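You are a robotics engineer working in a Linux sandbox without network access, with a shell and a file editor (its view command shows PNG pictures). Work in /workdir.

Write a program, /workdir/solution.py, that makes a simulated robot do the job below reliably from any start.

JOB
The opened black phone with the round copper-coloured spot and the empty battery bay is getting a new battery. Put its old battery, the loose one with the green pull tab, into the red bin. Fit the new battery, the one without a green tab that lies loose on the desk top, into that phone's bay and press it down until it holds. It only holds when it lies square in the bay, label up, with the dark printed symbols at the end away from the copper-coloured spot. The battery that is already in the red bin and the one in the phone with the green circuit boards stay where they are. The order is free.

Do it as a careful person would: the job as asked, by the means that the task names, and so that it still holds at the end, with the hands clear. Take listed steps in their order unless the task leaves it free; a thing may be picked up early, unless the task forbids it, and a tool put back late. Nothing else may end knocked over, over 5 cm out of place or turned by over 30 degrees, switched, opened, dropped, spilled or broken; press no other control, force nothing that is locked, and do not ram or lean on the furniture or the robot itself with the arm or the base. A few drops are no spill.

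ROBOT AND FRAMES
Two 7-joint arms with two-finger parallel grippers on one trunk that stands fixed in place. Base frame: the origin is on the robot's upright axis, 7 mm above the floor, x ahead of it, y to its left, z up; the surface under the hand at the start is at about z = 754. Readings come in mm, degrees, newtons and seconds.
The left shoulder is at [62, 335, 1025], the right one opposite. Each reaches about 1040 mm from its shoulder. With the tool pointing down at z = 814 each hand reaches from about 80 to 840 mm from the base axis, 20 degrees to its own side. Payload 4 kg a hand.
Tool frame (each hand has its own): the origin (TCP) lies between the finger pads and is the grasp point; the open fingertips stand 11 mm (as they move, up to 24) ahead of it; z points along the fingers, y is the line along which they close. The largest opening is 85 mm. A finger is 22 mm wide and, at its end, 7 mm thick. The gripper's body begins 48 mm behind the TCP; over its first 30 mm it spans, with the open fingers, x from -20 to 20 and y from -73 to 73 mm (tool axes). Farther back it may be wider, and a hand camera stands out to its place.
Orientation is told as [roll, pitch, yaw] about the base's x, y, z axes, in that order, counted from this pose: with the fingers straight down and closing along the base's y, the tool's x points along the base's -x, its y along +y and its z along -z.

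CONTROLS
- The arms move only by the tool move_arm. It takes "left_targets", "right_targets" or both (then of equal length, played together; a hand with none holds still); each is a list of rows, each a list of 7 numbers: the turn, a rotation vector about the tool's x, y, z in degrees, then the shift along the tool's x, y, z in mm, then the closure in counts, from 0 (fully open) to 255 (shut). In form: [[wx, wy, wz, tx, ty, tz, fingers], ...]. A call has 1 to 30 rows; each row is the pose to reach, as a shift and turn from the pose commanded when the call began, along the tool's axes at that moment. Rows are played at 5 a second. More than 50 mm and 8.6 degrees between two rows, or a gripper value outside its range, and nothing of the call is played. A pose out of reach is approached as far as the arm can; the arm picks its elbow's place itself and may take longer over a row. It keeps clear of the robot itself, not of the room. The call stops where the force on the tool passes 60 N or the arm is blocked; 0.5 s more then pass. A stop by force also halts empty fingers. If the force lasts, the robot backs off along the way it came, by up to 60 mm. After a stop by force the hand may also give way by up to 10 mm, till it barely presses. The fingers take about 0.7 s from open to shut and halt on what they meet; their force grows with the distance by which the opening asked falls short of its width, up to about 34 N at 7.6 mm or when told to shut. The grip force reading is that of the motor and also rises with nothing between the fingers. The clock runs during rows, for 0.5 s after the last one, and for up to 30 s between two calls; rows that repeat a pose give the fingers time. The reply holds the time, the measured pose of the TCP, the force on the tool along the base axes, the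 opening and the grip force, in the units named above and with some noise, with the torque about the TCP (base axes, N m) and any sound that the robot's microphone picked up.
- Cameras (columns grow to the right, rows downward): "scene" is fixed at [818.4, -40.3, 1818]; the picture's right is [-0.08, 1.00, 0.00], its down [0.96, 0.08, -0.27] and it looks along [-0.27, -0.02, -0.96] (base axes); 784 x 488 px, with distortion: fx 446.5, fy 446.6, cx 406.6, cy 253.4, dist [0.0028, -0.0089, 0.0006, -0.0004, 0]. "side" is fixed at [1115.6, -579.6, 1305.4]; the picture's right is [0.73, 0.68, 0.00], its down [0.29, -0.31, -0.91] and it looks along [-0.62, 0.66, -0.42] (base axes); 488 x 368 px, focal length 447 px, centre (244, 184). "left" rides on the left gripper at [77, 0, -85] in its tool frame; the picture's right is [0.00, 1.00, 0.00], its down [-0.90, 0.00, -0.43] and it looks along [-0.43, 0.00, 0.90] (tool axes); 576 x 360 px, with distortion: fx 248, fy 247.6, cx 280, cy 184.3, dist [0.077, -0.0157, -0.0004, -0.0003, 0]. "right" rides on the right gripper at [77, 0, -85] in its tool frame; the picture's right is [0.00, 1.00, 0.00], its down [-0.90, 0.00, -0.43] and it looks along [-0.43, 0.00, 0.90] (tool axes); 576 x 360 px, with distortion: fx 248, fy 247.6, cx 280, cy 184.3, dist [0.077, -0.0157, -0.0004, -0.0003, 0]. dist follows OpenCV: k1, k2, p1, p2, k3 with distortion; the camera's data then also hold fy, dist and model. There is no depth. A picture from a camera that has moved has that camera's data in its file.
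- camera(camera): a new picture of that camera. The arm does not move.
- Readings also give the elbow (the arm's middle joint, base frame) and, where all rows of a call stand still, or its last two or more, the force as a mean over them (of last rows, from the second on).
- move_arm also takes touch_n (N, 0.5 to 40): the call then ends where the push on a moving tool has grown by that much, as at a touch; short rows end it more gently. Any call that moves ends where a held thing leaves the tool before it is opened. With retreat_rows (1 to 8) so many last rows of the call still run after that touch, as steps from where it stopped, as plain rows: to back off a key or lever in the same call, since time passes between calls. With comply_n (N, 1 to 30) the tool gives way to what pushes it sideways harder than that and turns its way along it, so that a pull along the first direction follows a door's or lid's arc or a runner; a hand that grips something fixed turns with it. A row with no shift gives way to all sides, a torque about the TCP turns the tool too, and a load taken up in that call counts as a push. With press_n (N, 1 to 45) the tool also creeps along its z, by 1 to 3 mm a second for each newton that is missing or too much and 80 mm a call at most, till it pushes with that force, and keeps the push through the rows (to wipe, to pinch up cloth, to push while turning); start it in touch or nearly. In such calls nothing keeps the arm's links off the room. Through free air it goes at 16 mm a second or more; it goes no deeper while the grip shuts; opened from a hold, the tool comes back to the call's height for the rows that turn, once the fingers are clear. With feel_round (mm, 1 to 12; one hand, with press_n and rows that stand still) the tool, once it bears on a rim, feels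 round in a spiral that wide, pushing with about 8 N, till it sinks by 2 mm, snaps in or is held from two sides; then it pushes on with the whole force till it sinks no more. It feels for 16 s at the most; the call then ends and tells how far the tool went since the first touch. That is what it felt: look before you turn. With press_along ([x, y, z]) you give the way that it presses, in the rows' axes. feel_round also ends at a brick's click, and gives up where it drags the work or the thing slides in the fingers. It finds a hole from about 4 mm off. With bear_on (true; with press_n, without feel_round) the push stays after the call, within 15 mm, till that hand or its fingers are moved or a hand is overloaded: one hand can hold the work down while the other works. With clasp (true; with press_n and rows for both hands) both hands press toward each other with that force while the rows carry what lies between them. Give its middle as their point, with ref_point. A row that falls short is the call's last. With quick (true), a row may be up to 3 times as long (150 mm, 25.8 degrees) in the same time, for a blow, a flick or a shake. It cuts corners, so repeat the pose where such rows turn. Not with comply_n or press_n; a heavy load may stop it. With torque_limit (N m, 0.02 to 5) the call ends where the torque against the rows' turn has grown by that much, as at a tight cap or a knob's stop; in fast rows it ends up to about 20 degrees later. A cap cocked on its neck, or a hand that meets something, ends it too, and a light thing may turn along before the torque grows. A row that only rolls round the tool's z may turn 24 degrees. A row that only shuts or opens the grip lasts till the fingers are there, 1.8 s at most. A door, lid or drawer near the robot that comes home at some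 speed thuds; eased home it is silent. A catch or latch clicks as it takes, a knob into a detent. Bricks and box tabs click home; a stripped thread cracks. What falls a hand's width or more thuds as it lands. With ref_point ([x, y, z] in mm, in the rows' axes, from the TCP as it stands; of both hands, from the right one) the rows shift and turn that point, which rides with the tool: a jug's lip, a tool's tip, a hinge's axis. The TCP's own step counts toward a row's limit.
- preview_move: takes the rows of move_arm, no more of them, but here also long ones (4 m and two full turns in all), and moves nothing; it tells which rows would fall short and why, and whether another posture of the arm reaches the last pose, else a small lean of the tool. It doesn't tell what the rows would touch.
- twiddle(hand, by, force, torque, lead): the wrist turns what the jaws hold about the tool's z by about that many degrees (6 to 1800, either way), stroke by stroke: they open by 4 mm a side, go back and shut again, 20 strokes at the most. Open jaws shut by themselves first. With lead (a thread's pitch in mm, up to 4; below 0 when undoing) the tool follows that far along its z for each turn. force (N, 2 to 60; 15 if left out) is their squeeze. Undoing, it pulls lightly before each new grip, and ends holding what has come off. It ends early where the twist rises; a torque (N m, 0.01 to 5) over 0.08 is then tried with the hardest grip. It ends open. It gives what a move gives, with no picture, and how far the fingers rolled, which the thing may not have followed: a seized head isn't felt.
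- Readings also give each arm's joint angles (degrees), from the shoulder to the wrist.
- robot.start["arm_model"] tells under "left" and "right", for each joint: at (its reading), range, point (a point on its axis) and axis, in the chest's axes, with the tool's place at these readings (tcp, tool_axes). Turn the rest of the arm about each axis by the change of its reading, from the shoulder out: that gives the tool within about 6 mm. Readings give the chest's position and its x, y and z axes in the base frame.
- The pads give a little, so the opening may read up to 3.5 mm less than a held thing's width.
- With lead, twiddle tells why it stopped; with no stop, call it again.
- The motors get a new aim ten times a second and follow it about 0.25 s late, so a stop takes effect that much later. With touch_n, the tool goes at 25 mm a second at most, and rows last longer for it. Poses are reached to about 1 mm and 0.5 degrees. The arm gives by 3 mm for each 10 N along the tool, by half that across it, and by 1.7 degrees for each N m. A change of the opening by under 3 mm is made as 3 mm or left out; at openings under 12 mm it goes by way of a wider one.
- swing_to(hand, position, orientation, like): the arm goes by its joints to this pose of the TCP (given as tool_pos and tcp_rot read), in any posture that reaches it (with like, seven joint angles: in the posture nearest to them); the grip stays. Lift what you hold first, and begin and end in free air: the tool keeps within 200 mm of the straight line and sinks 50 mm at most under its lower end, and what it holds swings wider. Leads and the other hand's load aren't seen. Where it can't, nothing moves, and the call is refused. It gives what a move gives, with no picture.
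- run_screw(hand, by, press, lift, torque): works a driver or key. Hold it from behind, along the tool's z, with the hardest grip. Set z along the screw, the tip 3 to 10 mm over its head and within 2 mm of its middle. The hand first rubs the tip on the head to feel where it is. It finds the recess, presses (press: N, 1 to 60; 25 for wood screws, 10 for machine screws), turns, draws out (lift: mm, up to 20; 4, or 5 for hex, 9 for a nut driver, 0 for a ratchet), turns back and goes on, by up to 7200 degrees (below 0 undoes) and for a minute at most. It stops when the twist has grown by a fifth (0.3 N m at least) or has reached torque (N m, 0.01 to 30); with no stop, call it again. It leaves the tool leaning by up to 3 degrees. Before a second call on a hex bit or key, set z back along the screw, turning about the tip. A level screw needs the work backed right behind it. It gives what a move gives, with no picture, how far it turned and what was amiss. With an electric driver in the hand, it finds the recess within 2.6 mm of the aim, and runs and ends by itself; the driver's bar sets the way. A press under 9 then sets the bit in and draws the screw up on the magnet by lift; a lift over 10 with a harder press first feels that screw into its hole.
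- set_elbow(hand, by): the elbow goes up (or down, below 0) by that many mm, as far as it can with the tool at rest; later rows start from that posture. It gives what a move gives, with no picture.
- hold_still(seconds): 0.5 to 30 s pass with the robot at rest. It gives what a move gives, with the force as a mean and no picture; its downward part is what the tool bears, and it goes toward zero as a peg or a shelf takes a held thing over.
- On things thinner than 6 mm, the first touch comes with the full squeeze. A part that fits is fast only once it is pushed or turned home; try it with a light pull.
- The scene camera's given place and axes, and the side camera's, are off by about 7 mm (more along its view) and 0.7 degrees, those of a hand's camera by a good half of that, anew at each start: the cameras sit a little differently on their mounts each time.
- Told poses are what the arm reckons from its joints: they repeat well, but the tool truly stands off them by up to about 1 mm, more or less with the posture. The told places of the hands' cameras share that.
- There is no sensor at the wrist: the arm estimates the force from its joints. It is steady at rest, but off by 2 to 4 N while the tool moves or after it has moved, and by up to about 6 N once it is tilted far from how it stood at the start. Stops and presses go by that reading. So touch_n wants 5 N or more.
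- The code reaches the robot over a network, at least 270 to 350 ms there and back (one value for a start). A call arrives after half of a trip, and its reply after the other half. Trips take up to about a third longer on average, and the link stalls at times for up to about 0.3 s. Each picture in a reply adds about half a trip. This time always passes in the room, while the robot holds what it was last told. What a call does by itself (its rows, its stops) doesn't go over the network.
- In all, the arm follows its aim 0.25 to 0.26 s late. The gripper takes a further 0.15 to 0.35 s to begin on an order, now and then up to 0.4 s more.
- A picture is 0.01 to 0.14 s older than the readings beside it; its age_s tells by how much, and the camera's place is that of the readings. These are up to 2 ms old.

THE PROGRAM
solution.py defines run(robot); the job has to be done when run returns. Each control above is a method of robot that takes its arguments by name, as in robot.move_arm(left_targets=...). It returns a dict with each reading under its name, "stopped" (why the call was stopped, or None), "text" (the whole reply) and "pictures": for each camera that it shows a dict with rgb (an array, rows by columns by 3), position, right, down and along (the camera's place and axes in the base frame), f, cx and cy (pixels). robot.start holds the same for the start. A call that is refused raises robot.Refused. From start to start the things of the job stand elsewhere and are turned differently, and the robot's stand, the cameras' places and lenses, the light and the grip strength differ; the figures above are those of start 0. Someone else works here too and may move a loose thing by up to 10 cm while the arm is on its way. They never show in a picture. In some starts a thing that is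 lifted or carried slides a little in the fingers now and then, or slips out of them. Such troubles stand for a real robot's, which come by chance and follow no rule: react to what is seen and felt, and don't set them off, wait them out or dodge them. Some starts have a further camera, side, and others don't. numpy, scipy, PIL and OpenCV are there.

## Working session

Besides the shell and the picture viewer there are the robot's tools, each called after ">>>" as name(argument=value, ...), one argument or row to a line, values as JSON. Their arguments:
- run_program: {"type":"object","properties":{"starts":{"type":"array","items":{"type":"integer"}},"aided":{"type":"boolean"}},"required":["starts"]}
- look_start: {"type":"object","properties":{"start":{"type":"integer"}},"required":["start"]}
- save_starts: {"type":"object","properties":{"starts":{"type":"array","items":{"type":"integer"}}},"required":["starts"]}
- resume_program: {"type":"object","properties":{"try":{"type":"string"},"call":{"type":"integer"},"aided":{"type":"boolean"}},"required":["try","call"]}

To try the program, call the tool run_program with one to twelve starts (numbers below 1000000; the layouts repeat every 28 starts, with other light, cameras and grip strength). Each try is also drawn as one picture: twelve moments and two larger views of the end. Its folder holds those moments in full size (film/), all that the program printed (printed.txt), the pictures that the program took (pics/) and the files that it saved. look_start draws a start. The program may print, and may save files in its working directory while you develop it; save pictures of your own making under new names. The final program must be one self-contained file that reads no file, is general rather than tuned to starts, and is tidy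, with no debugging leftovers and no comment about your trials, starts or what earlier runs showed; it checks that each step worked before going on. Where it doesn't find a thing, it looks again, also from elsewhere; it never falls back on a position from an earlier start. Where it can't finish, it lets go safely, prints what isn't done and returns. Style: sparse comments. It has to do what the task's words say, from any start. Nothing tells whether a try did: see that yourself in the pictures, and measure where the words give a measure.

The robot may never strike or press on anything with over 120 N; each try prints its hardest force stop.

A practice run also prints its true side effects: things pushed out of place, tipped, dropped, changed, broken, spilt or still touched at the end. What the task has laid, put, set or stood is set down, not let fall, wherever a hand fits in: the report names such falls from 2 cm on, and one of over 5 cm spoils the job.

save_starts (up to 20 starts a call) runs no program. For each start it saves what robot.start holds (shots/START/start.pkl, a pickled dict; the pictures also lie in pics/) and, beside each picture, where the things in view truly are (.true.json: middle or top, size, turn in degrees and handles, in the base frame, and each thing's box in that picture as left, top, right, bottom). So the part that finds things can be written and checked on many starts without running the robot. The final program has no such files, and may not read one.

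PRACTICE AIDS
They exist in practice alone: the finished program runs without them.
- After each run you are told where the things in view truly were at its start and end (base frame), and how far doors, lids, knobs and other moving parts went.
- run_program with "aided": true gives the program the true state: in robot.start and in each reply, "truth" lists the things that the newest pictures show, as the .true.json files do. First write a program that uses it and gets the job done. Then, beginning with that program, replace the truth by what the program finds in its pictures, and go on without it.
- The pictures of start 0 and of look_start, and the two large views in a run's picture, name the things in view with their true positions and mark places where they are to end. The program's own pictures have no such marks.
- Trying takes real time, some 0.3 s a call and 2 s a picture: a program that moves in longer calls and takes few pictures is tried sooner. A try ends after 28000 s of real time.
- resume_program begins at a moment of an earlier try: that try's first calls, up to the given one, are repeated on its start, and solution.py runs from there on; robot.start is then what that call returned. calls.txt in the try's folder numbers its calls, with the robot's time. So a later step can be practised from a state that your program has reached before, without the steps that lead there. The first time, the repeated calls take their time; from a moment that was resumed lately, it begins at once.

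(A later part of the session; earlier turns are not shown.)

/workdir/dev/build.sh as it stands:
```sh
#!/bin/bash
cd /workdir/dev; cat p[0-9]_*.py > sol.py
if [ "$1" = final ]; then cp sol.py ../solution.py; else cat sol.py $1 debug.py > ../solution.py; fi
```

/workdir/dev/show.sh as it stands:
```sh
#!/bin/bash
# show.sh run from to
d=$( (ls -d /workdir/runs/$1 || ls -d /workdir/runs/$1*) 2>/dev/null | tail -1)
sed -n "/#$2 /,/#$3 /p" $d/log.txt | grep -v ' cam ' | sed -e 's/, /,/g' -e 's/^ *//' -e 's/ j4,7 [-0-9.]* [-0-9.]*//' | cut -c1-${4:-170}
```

```bash
cd /workdir; ls runs | tail -3; S="sed -e s/stopped.in.row// -e s/(right.hand)://"; dev/show.sh 015_start2 97 117 150 | grep -v -E 'measure_b' | $S; echo; dev/show.sh 015_start2 141 148 170 | $S;  dev/show.sh 015_start2 176 181 170 | $S; echo; head -22 runs/016_start14/log.txt | grep '#' | cut -c1-150;  grep -E '#(88|89|90|91) ' runs/016_start14/log.txt | cut -c1-200
```

```text
014_start2
015_start2
016_start14
held [-19.94   0.56  18.13] [-0.25  4.83 -0.21]
#98 t416.0 r [407.8,-12.2,799.3] [-0.2,-4.7,62.7] F [-0.4,-1.0,-0.3] w 62.0 41.7
TRUE new battery [418.0,6.0,782.0] -27.0 0
held [-20.23  -0.36  18.09] [-0.28  4.56 -0.28]
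#100 t418.5 r [406.7,-12.0,789.2] [-0.2,-4.7,62.7] F [-1.8,-0.3,0.8] w 62.0 42.3
TRUE new battery [416.0,6.0,772.0] -27.0 0
TRUE new battery [416.0,6.0,773.0] -27.0 0
held [-20.64  -0.39  18.09] [-0.29  4.46 -0.3 ]
measure_phone <[421.72  18.57 762.6 ] yaw 62.76 tilt 0.0>
miss <[ 1.89 -0.87 10.27] yaw 0.23 tilt 0.3>
#103 t421.8 r [405.4,-13.3,784.4] [-0.2,-4.7,62.7] F [-0.8,-0.4,1.0] w 62.0 41.2
TRUE new battery [415.0,5.0,767.0] -27.0 0
TRUE new battery [415.0,5.0,768.0] -27.0 0
held [-20.38   0.06  18.05] [-0.24  4.45 -0.24]
measure_phone <[421.8   18.09 762.75] yaw 62.57 tilt 0.0>
miss <[0.27 0.4  5.33] yaw 0.36 tilt 0.3>
#106 t424.9 r [405.3,-13.5,783.3] [-0.2,-4.7,62.7] F [-1.4,-0.6,1.0] w 62.0 41.6
TRUE new battery [415.0,5.0,766.0] -27.0 0
held [-20.43   0.41  18.06] [-0.39  4.56 -0.39]
measure_phone <[422.01  18.35 762.33] yaw 62.70 tilt 0.0>
miss <[-0.23  0.84  4.65] yaw 0.39 tilt 0.2>
#109 t427.9 r [405.6,-14.1,783.0] [-0.2,-4.7,62.7] F [-1.3,-0.2,0.6] w 62.0 42.4
TRUE new battery [416.0,4.0,766.0] -27.0 0
held [-20.33  -0.26  18.02] [-0.27  4.5  -0.25]
measure_phone <[422.    17.87 762.61] yaw 62.96 tilt 0.0>
miss <[-0.3  -0.09  4.09] yaw -0.01 tilt 0.2>
#112 t431.2 r [405.6,-14.0,783.0] [-0.2,-4.7,62.7] F [-1.2,0.0,1.1] w 66.8 0.2
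TRUE new battery [416.0,4.0,762.0] -27.0 3
#113 t433.1 r [406.2,-14.0,798.4] [-0.2,-4.8,62.7] F [-2.8,-0.5,-1.3] w 66.8 0.0
#114 t435.0 r [416.5,4.6,798.6] [-0.1,0.1,63.0] F [-1.7,-1.2,0.6] w 66.8 0.0
#115 t436.6 r [416.4,4.6,798.6] [-0.1,0.1,63.0] F [-1.6,-1.2,0.8] w 84.8 0.0
measure_phone <[422.74  19.91 761.2 ] yaw 62.68 tilt 0.0>
seat <[-3.17 -0.2   1.83] yaw 0.07 tilt 3.5>
Retry: the new battery does not lie square in the bay
#117 t440.5 r [416.5,5.2,938.9] [-0.2,0.0,63.0] F [-1.1,-0.5,0.9] w 84.8 0.1

#141 t489.1 r [424.2,23.6,815.6] [0.0,3.3,63.1] F [0.4,-0.4,1.0] w 68.8 0.0
measure_battery <[415.37   4.1  763.47] yaw 62.75 tilt 4.0>
#143 t491.8 r [424.2,23.6,815.4] [0.0,3.3,62.7] F [0.6,-0.4,0.1] w 0.0 36.3
#144 t494.2 r [426.8,-2.1,795.6] [0.0,-0.1,62.8] F [-0.9,0.5,1.0] w 0.0 35.7 touch_n=8
#145 t496.7 r [426.9,-2.0,788.3] [0.0,0.0,62.8] F [0.0,-0.6,1.4] w 0.0 33.9 touch_n=6.0  8  TOUCH
#146 t499.0 r [441.2,-7.6,788.2] [0.3,-0.1,62.9] F [-4.6,1.0,6.1] w 0.0 34.0 press_n=7
TRUE opened black phone [424.0,19.0,758.0] -27.0 0
TRUE new battery [420.0,3.0,762.0] -27.0 3
Retry: the fingers did not get round the new battery
#147 t502.0 r [443.0,-10.1,935.7] [0.0,-0.1,62.8] F [-0.4,-1.8,0.2] w 0.0 35.4
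#148 t503.7 r [440.5,-7.0,938.1] [0.0,-0.1,62.8] F [-0.7,-1.0,0.0] w 0.0 35.3
#176 t555.7 r [420.3,4.9,805.1] [-0.2,3.4,62.9] F [-1.1,-0.6,0.5] w 0.0 32.2
#177 t557.9 r [434.5,16.9,795.0] [-0.1,-0.1,62.9] F [-2.0,-0.1,0.8] w 0.0 32.4 touch_n=8
#178 t560.3 r [434.3,17.1,787.3] [-0.1,-0.1,62.9] F [-1.0,-1.1,1.0] w 0.0 31.9 touch_n=6.0  7  TOUCH
#179 t562.5 r [444.3,30.3,785.4] [-0.1,0.0,62.9] F [-2.2,-3.0,6.0] w 0.0 33.9 press_n=7
TRUE new battery [427.0,6.0,760.0] -27.0 0
Retry: the fingers did not get round the new battery
#180 t565.6 r [443.4,31.4,936.7] [-0.1,-0.1,62.9] F [-0.5,0.3,-1.3] w 0.0 31.8
#181 t567.3 r [443.8,30.5,938.4] [-0.1,-0.1,62.9] F [-0.1,0.4,-0.6] w 0.0 31.3

  #1 t230.8 r [339.8, -299.6, 1130.2] [-0.1, -0.1, 88.8] F [0.4, -1.3, -0.2] w 85.1 0.0 j4,7 96.9 -70.3
  #2 cam scene
  #3 cam scene
  #4 cam scene
  #5 t242.7 l [485.0, 77.8, 1010.9] [0.0, 0.3, 39.6] F [0.0, 1.1, 0.4] w 85.1 0.0 j4,7 79.4 67.9
  #6 t244.5 l [504.6, 48.1, 994.6] [-0.2, 0.0, 8.0] F [-1.9, 0.4, 0.2] w 85.1 0.1 j4,7 74.3 100.3
  #7 t245.8 l [506.6, 48.5, 994.3] [-0.7, 0.0, 7.0] F [-1.3, 0.8, 1.2] w 85.1 0.0 j4,7 74.4 101.4
  #8 t249.0 l [340.0, 299.7, 1130.6] [0.0, -0.2, 7.1] F [-0.6, -0.7, 0.1] w 85.1 0.0 j4,7 96.7 114.3
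  #9 cam scene
  #10 t257.3 l [510.2, 39.4, 989.8] [0.2, 0.0, -0.1] F [-2.8, 0.0, 0.4] w 85.1 0.0 j4,7 70.3 139.4
  #11 cam left
  #12 t260.0 l [510.1, 40.0, 949.9] [0.2, 17.8, -0.2] F [-1.1, -1.6, 2.6] w 85.1 0.1 j4,7 53.9 144.5
  #13 cam left
  #14 t264.3 l [509.9, 39.2, 960.4] [-0.1, -12.0, 50.1] F [-0.8, 0.3, 0.1] w 85.1 0.0 j4,7 76.1 85.5
  #15 cam left
  #88 t408.9 r [484.6, -77.7, 1013.3] [0.0, 0.2, -39.7] F [-0.1, -0.2, 0.9] w 85.1 0.1 j4,7 79.1 67.7
  #89 t410.8 r [506.1, -48.4, 998.1] [0.2, -0.2, -8.9] F [-0.2, -0.4, -0.3] w 85.1 0.0 j4,7 73.8 101.4
  #90 t412.3 r [507.7, -48.4, 998.2] [0.7, -0.1, -8.0] F [-0.2, -0.7, -0.5] w 85.1 0.1 j4,7 73.7 102.5
  #91 t413.5 r [507.7, -47.4, 996.5] [0.8, -0.1, -6.2] F [-0.1, -0.6, 0.5] w 85.1 0.0 j4,7 73.9 102.4
```

```bash
cd /workdir/dev; cat > x3.py <<'E'


def run(robot):
    def show(tag, r):
        print('Done', tag, *[np.round(r[f'{s}_{k}']).astype(int).tolist() for s in ('right',) for k in ('tool_pos', 'tcp_rot', 'joint angles', 'elbow')], r['t'])
    show('start', robot.start)
    print('Done L', robot.start['left_joint angles'], robot.start['left_elbow'])
    print('Done', robot.preview_move(right_targets=[[0, 0, -8, -3, 9, 8, 0]])['text'].replace('\n', ' '))
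    show('elbow', robot.set_elbow(hand='right', by=200))
    show('swing', robot.swing_to(hand='right', position=[510, -40, 990], orientation=[0, 0, 0], like=[25, 0, 0, 80, 0, 98, 150]))
    r = robot.set_elbow(hand='right', by=200); show('elbow', r)
    print('Done', r['text'][-150:].replace('\n', ' '))
E
./build.sh x3.py
```

```text
(no output)
```

>>> resume_program(
  try="016_start14",
  call=218,
)

```text
start 14: the program ran to its end; ended at 422 s after 4 calls; force stops 0; side effects: none; picture: runs/017_start14/film.png
truly, at the start (base frame, mm): green-tab battery middle [517.0, 173.0, 763.0], turned -84.0 degrees; red battery bin middle [855.0, -1.0, 826.0], turned -85.0 degrees; opened black phone middle [415.0, 28.0, 767.0], turned -24.0 degrees; needle cap middle [560.0, -242.0, 879.0], turned -84.0 degrees; spirit bottle cap middle [587.0, 268.0, 866.0], turned -84.0 degrees; board cover middle [437.0, 78.0, 770.0], turned -24.0 degrees; cased phone middle [422.0, 266.0, 766.0], turned -96.0 degrees; speaker cover middle [387.0, -34.0, 770.0], turned -24.0 degrees; white phone plug middle [342.0, 317.0, 764.0], turned 99.0 degrees; green battery pull tab middle [527.0, 150.0, 767.0], turned to 7.9 degrees (shut 0.0, open 150.0); steel tweezers middle [451.0, -186.0, 768.0], turned -62.0 degrees; tweezer leg middle [447.0, -194.0, 768.0], turned to -0.0 degrees (shut 0.0, open 4.0)
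truly, at the end (base frame, mm): green-tab battery middle [637.0, -19.0, 776.0], turned 54.0 degrees; red battery bin middle [855.0, -1.0, 826.0], turned -85.0 degrees; opened black phone middle [415.0, 28.0, 767.0], turned -24.0 degrees; precision screwdriver swivel cap middle [549.0, -29.0, 771.0], turned to -0.0 degrees (shut 0.0, open 360.0); precision screwdriver middle [515.0, 20.0, 770.0], turned -56.0 degrees; grey back shell middle [460.0, -87.0, 768.0], turned -72.0 degrees; SIM card middle [465.0, -18.0, 765.0], turned -29.0 degrees; SIM tray middle [470.0, -10.0, 765.0], turned -29.0 degrees; camera bracket middle [564.0, -7.0, 765.0], turned -81.0 degrees; silicone repair mat middle [517.0, -96.0, 764.0], turned -84.0 degrees; silver battery middle [609.0, -32.0, 771.0], turned -23.0 degrees; needle cap middle [560.0, -242.0, 879.0], turned -84.0 degrees; charging port middle [580.0, 17.0, 765.0], turned -79.0 degrees; opened green-board phone middle [613.0, -17.0, 770.0], turned -23.0 degrees; charging port middle [578.0, 35.0, 765.0], turned -100.0 degrees; speaker cover middle [387.0, -34.0, 770.0], turned -24.0 degrees
truly, parts that move: green battery pull tab turns from 0 (shut) to 150 (open) degrees: 7.9 at the start, -0 to 7.9 on the way, 0.9 at the end; tweezer leg turns from 0 (shut) to 4 (open) degrees: -0 at the start, -0 to -0 on the way, -0 at the end; precision screwdriver swivel cap turns from 0 (shut) to 360 (open) degrees: -0 at the start, -0 to -0 on the way, -0 at the end; pad Enter key slides from 0 (shut) to 2 (open) mm: -0 at the start, -0 to -0 on the way, -0 at the end; pad plus key slides from 0 (shut) to 2 (open) mm: -0 at the start, -0 to -0 on the way, -0 at the end; pad minus key slides from 0 (shut) to 2 (open) mm: -0 at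 the start, -0 to -0 on the way, -0 at the end; pad 3 key slides from 0 (shut) to 2 (open) mm: -0 at the start, -0 to -0 on the way, -0 at the end; pad 6 key slides from 0 (shut) to 2 (open) mm: -0 at the start, -0 to -0 on the way, -0 at the end
Done start [507, -48, 997] [0, 0, -6] [175, -57, 91, 74, 58, 97, 102] [410, -346, 1259] 411.6
Done L [12.4, 17.1, -33.4, 65.6, 0.8, 117.6, -23.1] [178.9, 311.0, 1428.1]
Done right hand would fall short: row 1 (row 1: joint 1 at its end (1 is at the shoulder); short by 11.0 mm and 7.0 degrees; another posture of the arm reaches Done elbow [507, -48, 997] [0, 0, -6] [175, -55, 95, 74, 55, 94, 104] [400, -345, 1273] 413.2
Done swing [510, -40, 990] [0, 0, 0] [28, 34, -10, 71, 6, 76, 143] [269, -227, 1375] 421.0
Done elbow [510, -40, 990] [0, 0, 0] [28, 34, -10, 71, 6, 76, 143] [269, -227, 1375] 422.2
Done of reach, approached as far as the arm can: row 1 chest position: [-0.1, -0.1, 1024.8] chest axes: [[1.0, 0.0, 0.0], [0.0, 1.0, 0.0], [0.0, 0.0, 1.0]]
```

```bash
cd /workdir; grep Done runs/017*/log.txt | cut -c1-500; sed -n '216,219p' runs/016_start14/calls.txt | cut -c1-150
```

```text
Done start [507, -48, 997] [0, 0, -6] [175, -57, 91, 74, 58, 97, 102] [410, -346, 1259] 411.6
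Done L [12.4, 17.1, -33.4, 65.6, 0.8, 117.6, -23.1] [178.9, 311.0, 1428.1]
Done right hand would fall short: row 1 (row 1: joint 1 at its end (1 is at the shoulder); short by 11.0 mm and 7.0 degrees; another posture of the arm reaches the last pose)
Done elbow [507, -48, 997] [0, 0, -6] [175, -55, 95, 74, 55, 94, 104] [400, -345, 1273] 413.2
Done swing [510, -40, 990] [0, 0, 0] [28, 34, -10, 71, 6, 76, 143] [269, -227, 1375] 421.0
Done elbow [510, -40, 990] [0, 0, 0] [28, 34, -10, 71, 6, 76, 143] [269, -227, 1375] 422.2
Done of reach, approached as far as the arm can: row 1 chest position: [-0.1, -0.1, 1024.8] chest axes: [[1.0, 0.0, 0.0], [0.0, 1.0, 0.0], [0.0, 0.0, 1.0]]
216 408.9 s move_arm
217 410.8 s move_arm
218 412.3 s move_arm
219 413.5 s move_arm
```

```bash
cd /workdir/dev && cat build.sh debug.py && cat p0_geometry.py p2_hand.py
```

```text
#!/bin/bash
cd /workdir/dev; cat p[0-9]_*.py > sol.py
if [ "$1" = final ]; then cp sol.py ../solution.py; else cat sol.py $1 debug.py > ../solution.py; fi


np.set_printoptions(suppress=True, precision=2, linewidth=200)
Pose.__repr__ = lambda s: f"<{s.p} yaw {s.yaw:.2f} tilt {s.tilt:.1f}>"
import pickle as _pk, traceback as _tb, sys as _sys
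class _Spy:
    def __init__(s, r):
        s.r, s.start, s.Refused, s.n, s.T = r, r.start, r.Refused, 0, {}
        s.truth(r.start)
    def truth(s, rep):
        for t in rep.get('truth') or []:
            if t['name'] in ('green-tab battery', 'new battery', 'opened black phone', 'red battery bin'):
                v = (t['centre'], t['yaw'], t['tilt'])
                if s.T.get(t['name']) != v: print('      TRUE', t['name'], *v)
                s.T[t['name']] = v
    def __getattr__(s, name):
        def call(**k):
            rep = getattr(s.r, name)(**k); s.n += 1
            if name == 'camera': print(f'  #{s.n} cam', k['camera'])
            elif 't' in rep:
                side = 'left' if 'left_targets' in k else 'right' if 'right_targets' in k else getattr(_Spy, 'side', 'left'); _Spy.side = side
                g = lambda n: rep[f'{side}_{n}']
                extra = [l.replace('the force on the tool changed by as much as was asked; the commanded pose now lies on the row'+chr(39)+'s line, as far along as the tool got','TOUCH') for l in rep['text'].split('\n') if not l.startswith(('left', 'right', 'chest', 't:'))]
                print(f'  #{s.n} t{rep["t"]} {side[0]}', g('tool_pos'), g('tcp_rot'), 'F', g('force'), 'w', g('gripper_width'), g('finger_force'), 'j4,7', g('joint angles')[3], g('joint angles')[6], *[f'{a}={b}' for a, b in k.items() if 'targets' not in a], *extra)
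            s.truth(rep)
            return rep
        return call
def _trace(name, depth=[0]):
    f = globals()[name]
    def g(*a, **k):
        depth[0] += 1
        try: r = f(*a, **k)
        finally: depth[0] -= 1
        if depth[0] == 0: print('   ', name, r if name != 'calibrate' else (r[0].p, turn_vector(r[0].R), r[1]))
        return r
    globals()[name] = g
for _n in ('calibrate', 'fit', 'measure_battery', 'find_batteries', 'find_backs', 'measure_back', 'has_bin_moved', 'measure_phone', 'find_phone', 'find_bin'): _trace(_n)
_views = {}
_look = Hand.look
def _look2(s, *a, **k):
    v = _look(s, *a, **k); _views[s.robot.n] = dict(side=s.side, p=v.pose.p, R=v.pose.R, tp=s.pose.p, tR=s.pose.R, w=s.opening, clear=cv2.imencode('.png', v.clear)[1], told=(v.told.p, v.told.R)); return v
Hand.look = _look2
_run = run
def run(robot):
    out = _sys.stdout; _sys.stdout = open('log.txt', 'w', buffering=1)
    try: _run(_Spy(robot))
    except Exception: print('CRASH', _tb.format_exc())
    finally:
        _sys.stdout = out; _pk.dump(_views, open('views.pkl', 'wb'))
        print(''.join([l[:160] for l in open('log.txt') if l.startswith(('CRASH', 'Not', 'Done', 'Retry'))][-8:]))
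"""Swap a phone's battery: the old one goes into the red bin, the new one into the phone's bay."""
from contextlib import suppress
from itertools import product

import cv2
import numpy as np
from scipy.ndimage import gaussian_filter1d, map_coordinates
from scipy.optimize import least_squares
from scipy.spatial.transform import Rotation

UP = np.array([0.0, 0.0, 1.0])
TOOL_DOWN = np.diag([-1.0, 1.0, -1.0])
NOMINAL_DESK = 760.0


class Trouble(Exception):
    """A step did not work."""


class Slip(Trouble):
    """A battery has left the fingers."""


# ---------------------------------------------------------------- geometry

def turn(vector):
    return Rotation.from_rotvec(np.asarray(vector, float), degrees=True).as_matrix()


def turn_vector(matrix):
    return Rotation.from_matrix(matrix).as_rotvec(degrees=True)


def wrap(angle):
    return (angle + 180.0) % 360.0 - 180.0


def heading(vector):
    return float(np.degrees(np.arctan2(vector[1], vector[0])))


def level_unit(vector):
    return np.multiply(vector, (1, 1, 0)) / (np.hypot(*vector[:2]) + 1e-9)


def apart(a, b):
    """The level distance between two poses."""
    return float(np.hypot(*(a.p - b.p)[:2]))


class Pose:
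    def __init__(self, p=(0, 0, 0), R=None):
        self.p = np.array(p, float)
        self.R = np.eye(3) if R is None else R

    @staticmethod
    def flat(x, y, z, yaw):
        return Pose((x, y, z), turn(UP * yaw))

    def __matmul__(self, other):
        return Pose(self(other.p), self.R @ other.R)

    def __call__(self, points):
        return np.asarray(points, float) @ self.R.T + self.p

    def inverse(self):
        return Pose(-self.R.T @ self.p, self.R.T)

    def shifted(self, by):
        return Pose(self.p + by, self.R)

    def at_height(self, z):
        return Pose((self.p[0], self.p[1], z), self.R)

    @property
    def yaw(self):
        return heading(self.R[:, 0])

    @property
    def tilt(self):
        return float(np.degrees(np.arccos(min(1.0, abs(self.R[2, 2])))))


class View:
    """A picture with its camera; mount corrects the camera's told place."""

    def __init__(self, picture, mount=None):
        axes = np.column_stack([picture[k] for k in ("right", "down", "along")])
        self.told = Pose(picture["position"], Rotation.from_matrix(axes).as_matrix())
        self.pose = self.told @ (mount or Pose())
        self.rgb = np.ascontiguousarray(picture["rgb"], np.uint8)
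        self.focal = np.array([picture["f"], picture.get("fy", picture["f"])], float)
        self.centre = np.array([picture["cx"], picture["cy"]], float)
        self.dist = np.array(picture.get("dist", np.zeros(5)), float)
        self.clear = np.ones(self.rgb.shape[:2], np.uint8)

    def _distort(self, xy):
        k1, k2, p1, p2, k3 = self.dist
        x, y = xy[..., 0], xy[..., 1]
        r = np.minimum(x * x + y * y, 3.0)
        gain = 1 + r * (k1 + r * (k2 + r * k3))
        return np.stack([x * gain + 2 * p1 * x * y + p2 * (r + 2 * x * x),
                         y * gain + 2 * p2 * x * y + p1 * (r + 2 * y * y)], -1)

    def project(self, points):
        local = self.pose.inverse()(points)
        xy = np.clip(local[..., :2] / np.maximum(local[..., 2:], 1e-3), -4, 4)
        return self._distort(xy) * self.focal + self.centre

    def undistort(self, pixels):
        seen = (np.asarray(pixels, float) - self.centre) / self.focal
        xy = seen.copy()
        for _ in range(10):
            xy += seen - self._distort(xy)
        return xy

    def sample(self, points, image=None):
        """Colours at a 2D array of points, and which of them are in clear view."""
        uv = self.project(points).astype(np.float32)
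        colours = cv2.remap(self.rgb if image is None else image, uv, None, cv2.INTER_LINEAR,
                            borderMode=cv2.BORDER_REPLICATE)
        return colours, cv2.remap(self.clear, uv, None, cv2.INTER_NEAREST) > 0


def grid(pose, half_x, half_y, step):
    """Points of a pose's xy plane; rows run along its x, columns along its y."""
    nx, ny = int(half_x / step), int(half_y / step)
    x, y = np.meshgrid(np.arange(-nx, nx + 1) * step, np.arange(-ny, ny + 1) * step, indexing="ij")
    return pose(np.stack([x, y, np.zeros_like(x)], -1))


# ---------------------------------------------------------------- hand camera calibration

def local_contrast(rgb, valid):
    grey = np.log(rgb.astype(np.float32).mean(-1) + 25)
    weight = valid.astype(np.float32)
    mean = cv2.GaussianBlur(grey * weight, (0, 0), 9) / (cv2.GaussianBlur(weight, (0, 0), 9) + 1e-4)
    detail = cv2.GaussianBlur((grey - mean) * weight, (0, 0), 0.9)
    return np.clip(128 + 130 * detail, 0, 255).astype(np.uint8)


def track_desk(views, plane):
    """Follows desk features from the first view into the others; gives rays and which are seen."""
    points = grid(plane, 220, 280, 1.0)
    images, masks = [], []
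    for view in views:
        rgb, valid = view.sample(points)
        images.append(local_contrast(rgb, valid))
        masks.append(cv2.erode(valid.astype(np.uint8), np.ones((17, 17), np.uint8), borderValue=0))
    corners = cv2.goodFeaturesToTrack(images[0], 600, 0.01, 7, mask=masks[0], blockSize=7)
    if corners is None:
        raise Trouble("the hand camera shows no features")
    rays, seen = [], []
    for view, image, mask in zip(views, images, masks):
        flow = dict(winSize=(15, 15), maxLevel=2)
        there, ok, _ = cv2.calcOpticalFlowPyrLK(images[0], image, corners, None, **flow)
        back, ok_back, _ = cv2.calcOpticalFlowPyrLK(image, images[0], there, None, **flow)
        at = there[:, 0, ::-1].T
        good = (ok & ok_back).ravel() > 0
        good &= np.linalg.norm(back - corners, axis=-1).ravel() < 0.5
        seen.append(good & (map_coordinates(mask, at, order=0) > 0))
        spots = np.stack([map_coordinates(points[..., k], at, order=1, mode="nearest") for k in range(3)], -1)
        rays.append(view.undistort(view.project(spots)))
    return np.array(rays), np.array(seen)


def calibrate(views, plane):
    """Finds the correction of a hand camera's mount, and the height of the flat things on the desk."""
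    rays, seen = track_desk(views, plane)

    def triangulate(x):
        poses = [view.told @ Pose(x[:3], turn(x[3:])) for view in views]
        normal, target = 1e-9 * np.eye(3), 0
        for pose, xy, ok in zip(poses, rays, seen):
            d = np.column_stack([xy, np.ones(len(xy))]) @ pose.R.T
            d /= np.linalg.norm(d, axis=1, keepdims=True)
            across = (np.eye(3) - d[:, :, None] * d[:, None, :]) * ok[:, None, None]
            normal, target = normal + across, target + across @ pose.p
        return poses, np.linalg.solve(normal, target[..., None])[..., 0]

    def misses(x):
        poses, points = triangulate(x)
        local = np.array([pose.inverse()(points) for pose in poses])
        return (local[..., :2] / local[..., 2:] - rays) * seen[..., None] * views[0].focal

    def residuals(x):
        return np.concatenate([misses(x)[seen].ravel(), x[:3] / 8, x[3:]])

    x = np.zeros(6)
    for limit in (2.5, 1.2, 0.8, 0.8):
        enough = seen.sum(0) >= 3
        if enough.sum() < 30:
            raise Trouble("too few desk features to calibrate the hand camera")
        rays, seen = rays[:, enough], seen[:, enough]
        x = least_squares(residuals, x, loss="soft_l1", f_scale=0.4, max_nfev=15).x
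        seen = seen & (np.linalg.norm(misses(x), axis=-1) < limit)
    heights = triangulate(x)[1][seen.sum(0) >= 3, 2]
    return Pose(x[:3], turn(x[3:])), float(np.percentile(heights[np.abs(heights - np.median(heights)) < 15], 15))


# ---------------------------------------------------------------- the hands

FULL_OPENING = 85.3
CAMERA_PLACE = (77.0, 0.0, -85.0)


def fingertip(opening):
    """How far the fingertips stand ahead of the TCP; they swing forward as they close."""
    return float(np.sqrt(57.5 ** 2 - (opening / 2 - 5.7) ** 2) - 33.0)


def tool(position, yaw, lean=0.0):
    """The tool pointing down; a lean above 0 tips the wrist away from the camera's side."""
    return Pose(position, turn(UP * yaw) @ turn((0, lean, 0)) @ TOOL_DOWN)


def tool_yaw(pose):
    return wrap(heading(pose.R[:, 1]) - 90)


def finger_points(opening):
    """Outer points of one finger with its links, in the tool frame."""
    pad, tip = opening / 2, fingertip(opening)
    profile = [(11, pad, tip), (11, pad + 8, tip), (11, pad + 14, tip - 8), (11, pad, tip - 42),
               (20, pad + 3, tip - 40), (20, pad + 15, tip - 40), (13, pad + 32, tip - 47),
               (8, max(pad + 32, 68), -60), (8, 70, -85), (20, 10, -70)]
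    return np.array([(side * x, y, z) for x, y, z in profile for side in (-1, 1)], float)


def hand_points(opening):
    """Outer points of the whole hand with its cameras, in the tool frame."""
    finger = finger_points(opening)
    finger = np.linspace(finger[:-2], finger[2:], 5).reshape(-1, 3)
    body = [turn(UP * angle) @ (radius, 0, z) for angle in range(0, 360, 20)
            for radius, z in ((36, -90), (40, -120), (46, -145))]
    cameras = [(x, y, z) for x, z in ((40, -95), (60, -85), (76, -80), (92, -78), (100, -105)) for y in (-16, 0, 16)]
    return np.vstack([finger, finger * (1, -1, 1), body, cameras])


def tip_points(opening):
    return np.array([(x, y * opening / 2, fingertip(opening)) for x in (-11, 11) for y in (-1, 1)])


def with_tips_at(spot, yaw, lean, opening):
    """The tool pose whose fingertips just reach down to the origin of a frame."""
    local = tool((0, 0, 0), yaw, lean)
    tips = local(tip_points(opening))
    return spot @ local.shifted(-np.array([*tips.mean(0)[:2], tips[:, 2].min()]))


class Hand:
    def __init__(self, robot, side, readings):
        self.robot, self.side, self.readings = robot, side, readings
        self.outward = 1 if side == "left" else -1
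        model = robot.start["arm_model"][side]
        joints = np.array(model["point"], float)
        self.shoulder = joints[1] + robot.start["chest position"]
        self.arm_length = np.linalg.norm(joints[3] - joints[1]) + np.linalg.norm(joints[5] - joints[3])
        self.hand_length = np.linalg.norm(model["tcp"] - joints[5])
        self.aim = self.pose
        self.closure = 0
        self.mount = None

    def read(self, name):
        return np.array(self.readings[f"{self.side}_{name}"], float)

    @property
    def pose(self):
        rotation = Rotation.from_euler("xyz", self.read("tcp_rot"), degrees=True).as_matrix()
        return Pose(self.read("tool_pos"), rotation @ TOOL_DOWN)

    @property
    def opening(self):
        return float(self.read("gripper_width"))

    @property
    def holding(self):
        return abs(self.opening - BATTERY_WIDTH) < 5.5 and self.read("finger_force") > 8

    def spare_reach(self, pose):
        wrist = pose((0, 0, -self.hand_length))
        return self.arm_length - np.linalg.norm(wrist - self.shoulder)

    def within_reach(self, pose):
        """The pose, leaning toward the shoulder as far as the arm's length asks."""
        axis = np.cross(level_unit(pose.p - self.shoulder), UP)
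        leaning = [Pose(pose.p, turn(axis * lean) @ pose.R) for lean in range(0, 46, 2)]
        return next((p for p in leaning if self.spare_reach(p) > 4), leaning[-1])

    def spin(self, start, goal, roll):
        """The turn about the vertical to a goal that keeps the wrist roll in range, and that roll."""
        swing = heading(goal.p - self.shoulder) - heading(start.p - self.shoulder)
        short = wrap(tool_yaw(goal) - tool_yaw(start))
        ways = [(by, roll + self.outward * (swing - by)) for by in (short, short - 360, short + 360)]
        return ways[0] if abs(ways[0][1]) < 185 or abs(short) < 10 else min(ways, key=lambda way: abs(way[1]))

    def play(self, rows, **options):
        rows = [[float(v) for v in row] + [self.closure] for row in rows]
        reply = self.robot.move_arm(**{f"{self.side}_targets": rows}, **options)
        self.readings.update(reply)
        return reply

    def move(self, *goals, speed=200.0, **options):
        """Goes through the goals in straight lines and comes to rest; gives the reason if it was stopped."""
        path, start, roll = [], self.aim, self.read("joint angles")[6]
        for goal in goals:
            spin, roll = self.spin(start, goal, roll)
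            rest = turn_vector((turn(UP * spin) @ start.R).T @ goal.R)
            count = max(np.linalg.norm(goal.p - start.p) * 5 / speed, (abs(spin) + np.linalg.norm(rest)) / 8.0)
            pace = np.convolve(np.ones(int(count) + 1), [1] if options else [1, 1, 1])
            for share in np.cumsum(pace) / pace.sum():
                path.append(Pose(start.p + share * (goal.p - start.p),
                                 turn(UP * spin * share) @ start.R @ turn(rest * share)))
            start = goal
        path += path[-1:]
        for first in range(0, len(path), 30):
            part = path[first:first + 30]
            steps = [self.aim.inverse() @ pose for pose in part]
            stopped = self.play([[*turn_vector(step.R), *step.p] for step in steps], **options)["stopped"]
            self.aim = min(part, key=lambda pose: np.linalg.norm(pose.p - self.pose.p)) if stopped else part[-1]
            if stopped or np.linalg.norm(self.aim.p - self.pose.p) > 10:
                break
        if np.linalg.norm(turn_vector(self.aim.R.T @ self.pose.R)) > 0.9:
            self.aim = self.pose
        elif stopped or np.linalg.norm(self.aim.p - self.pose.p) > 1.3:
            self.aim = Pose(self.pose.p, self.aim.R)
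        return stopped

    def go(self, *goals, speed=200.0):
        stopped = self.move(*goals, speed=speed)
        if not stopped and np.linalg.norm(self.pose.p - goals[-1].p) > 2:
            stopped = self.move(goals[-1], speed=speed)
        if stopped or np.linalg.norm(self.pose.p - goals[-1].p) > 5:
            raise Trouble(f"the {self.side} hand did not get there ({stopped or 'out of reach'})")

    def trim(self, position, tolerance):
        """Takes out what the joints' friction leaves of a move."""
        for _ in range(4):
            miss = position - self.pose.p
            if np.all(np.abs(miss) < tolerance):
                break
            self.go(self.aim.shifted(0.7 * miss))

    def feel(self, shift, speed=10.0, force=6.0):
        """Moves till something is felt; tells whether it was."""
        return bool(self.move(self.aim.shifted(shift), speed=speed, touch_n=force))

    def press(self, force, seconds):
        """Pushes along the tool; tells whether a catch was heard."""
        text = self.play([np.zeros(6)] * int(5 * seconds), press_n=force)["text"]
        return any(line.startswith("heard") and ("snap" in line or "click" in line) for line in text.splitlines())

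    def set_opening(self, *openings):
        for opening in openings:
            closure = int(np.clip(round(255 * (1 - opening / FULL_OPENING)), 0, 255))
            if closure != self.closure or abs(self.opening - opening) > 3:
                self.closure = closure
                self.play([np.zeros(6)])

    def look(self, held=None):
        """A picture by the hand's camera, without the fingers and a battery held at that pose."""
        view = View(self.robot.camera(camera=self.side)["pictures"][self.side], self.mount)
        blocks = [finger_points(self.opening) * (1, side, 1) for side in (-1, 1)]
        if held:
            blocks.append(held([(*corner, 0) for corner in outline(0, 0, *BATTERY.half)]))
        for block in blocks:
            hull = cv2.convexHull(np.round(view.project(self.pose(block))).astype(np.int32))
            cv2.fillConvexPoly(view.clear, hull, 0)
            cv2.polylines(view.clear, [hull], True, 0, 8 if self.mount else 36)
        return view
```

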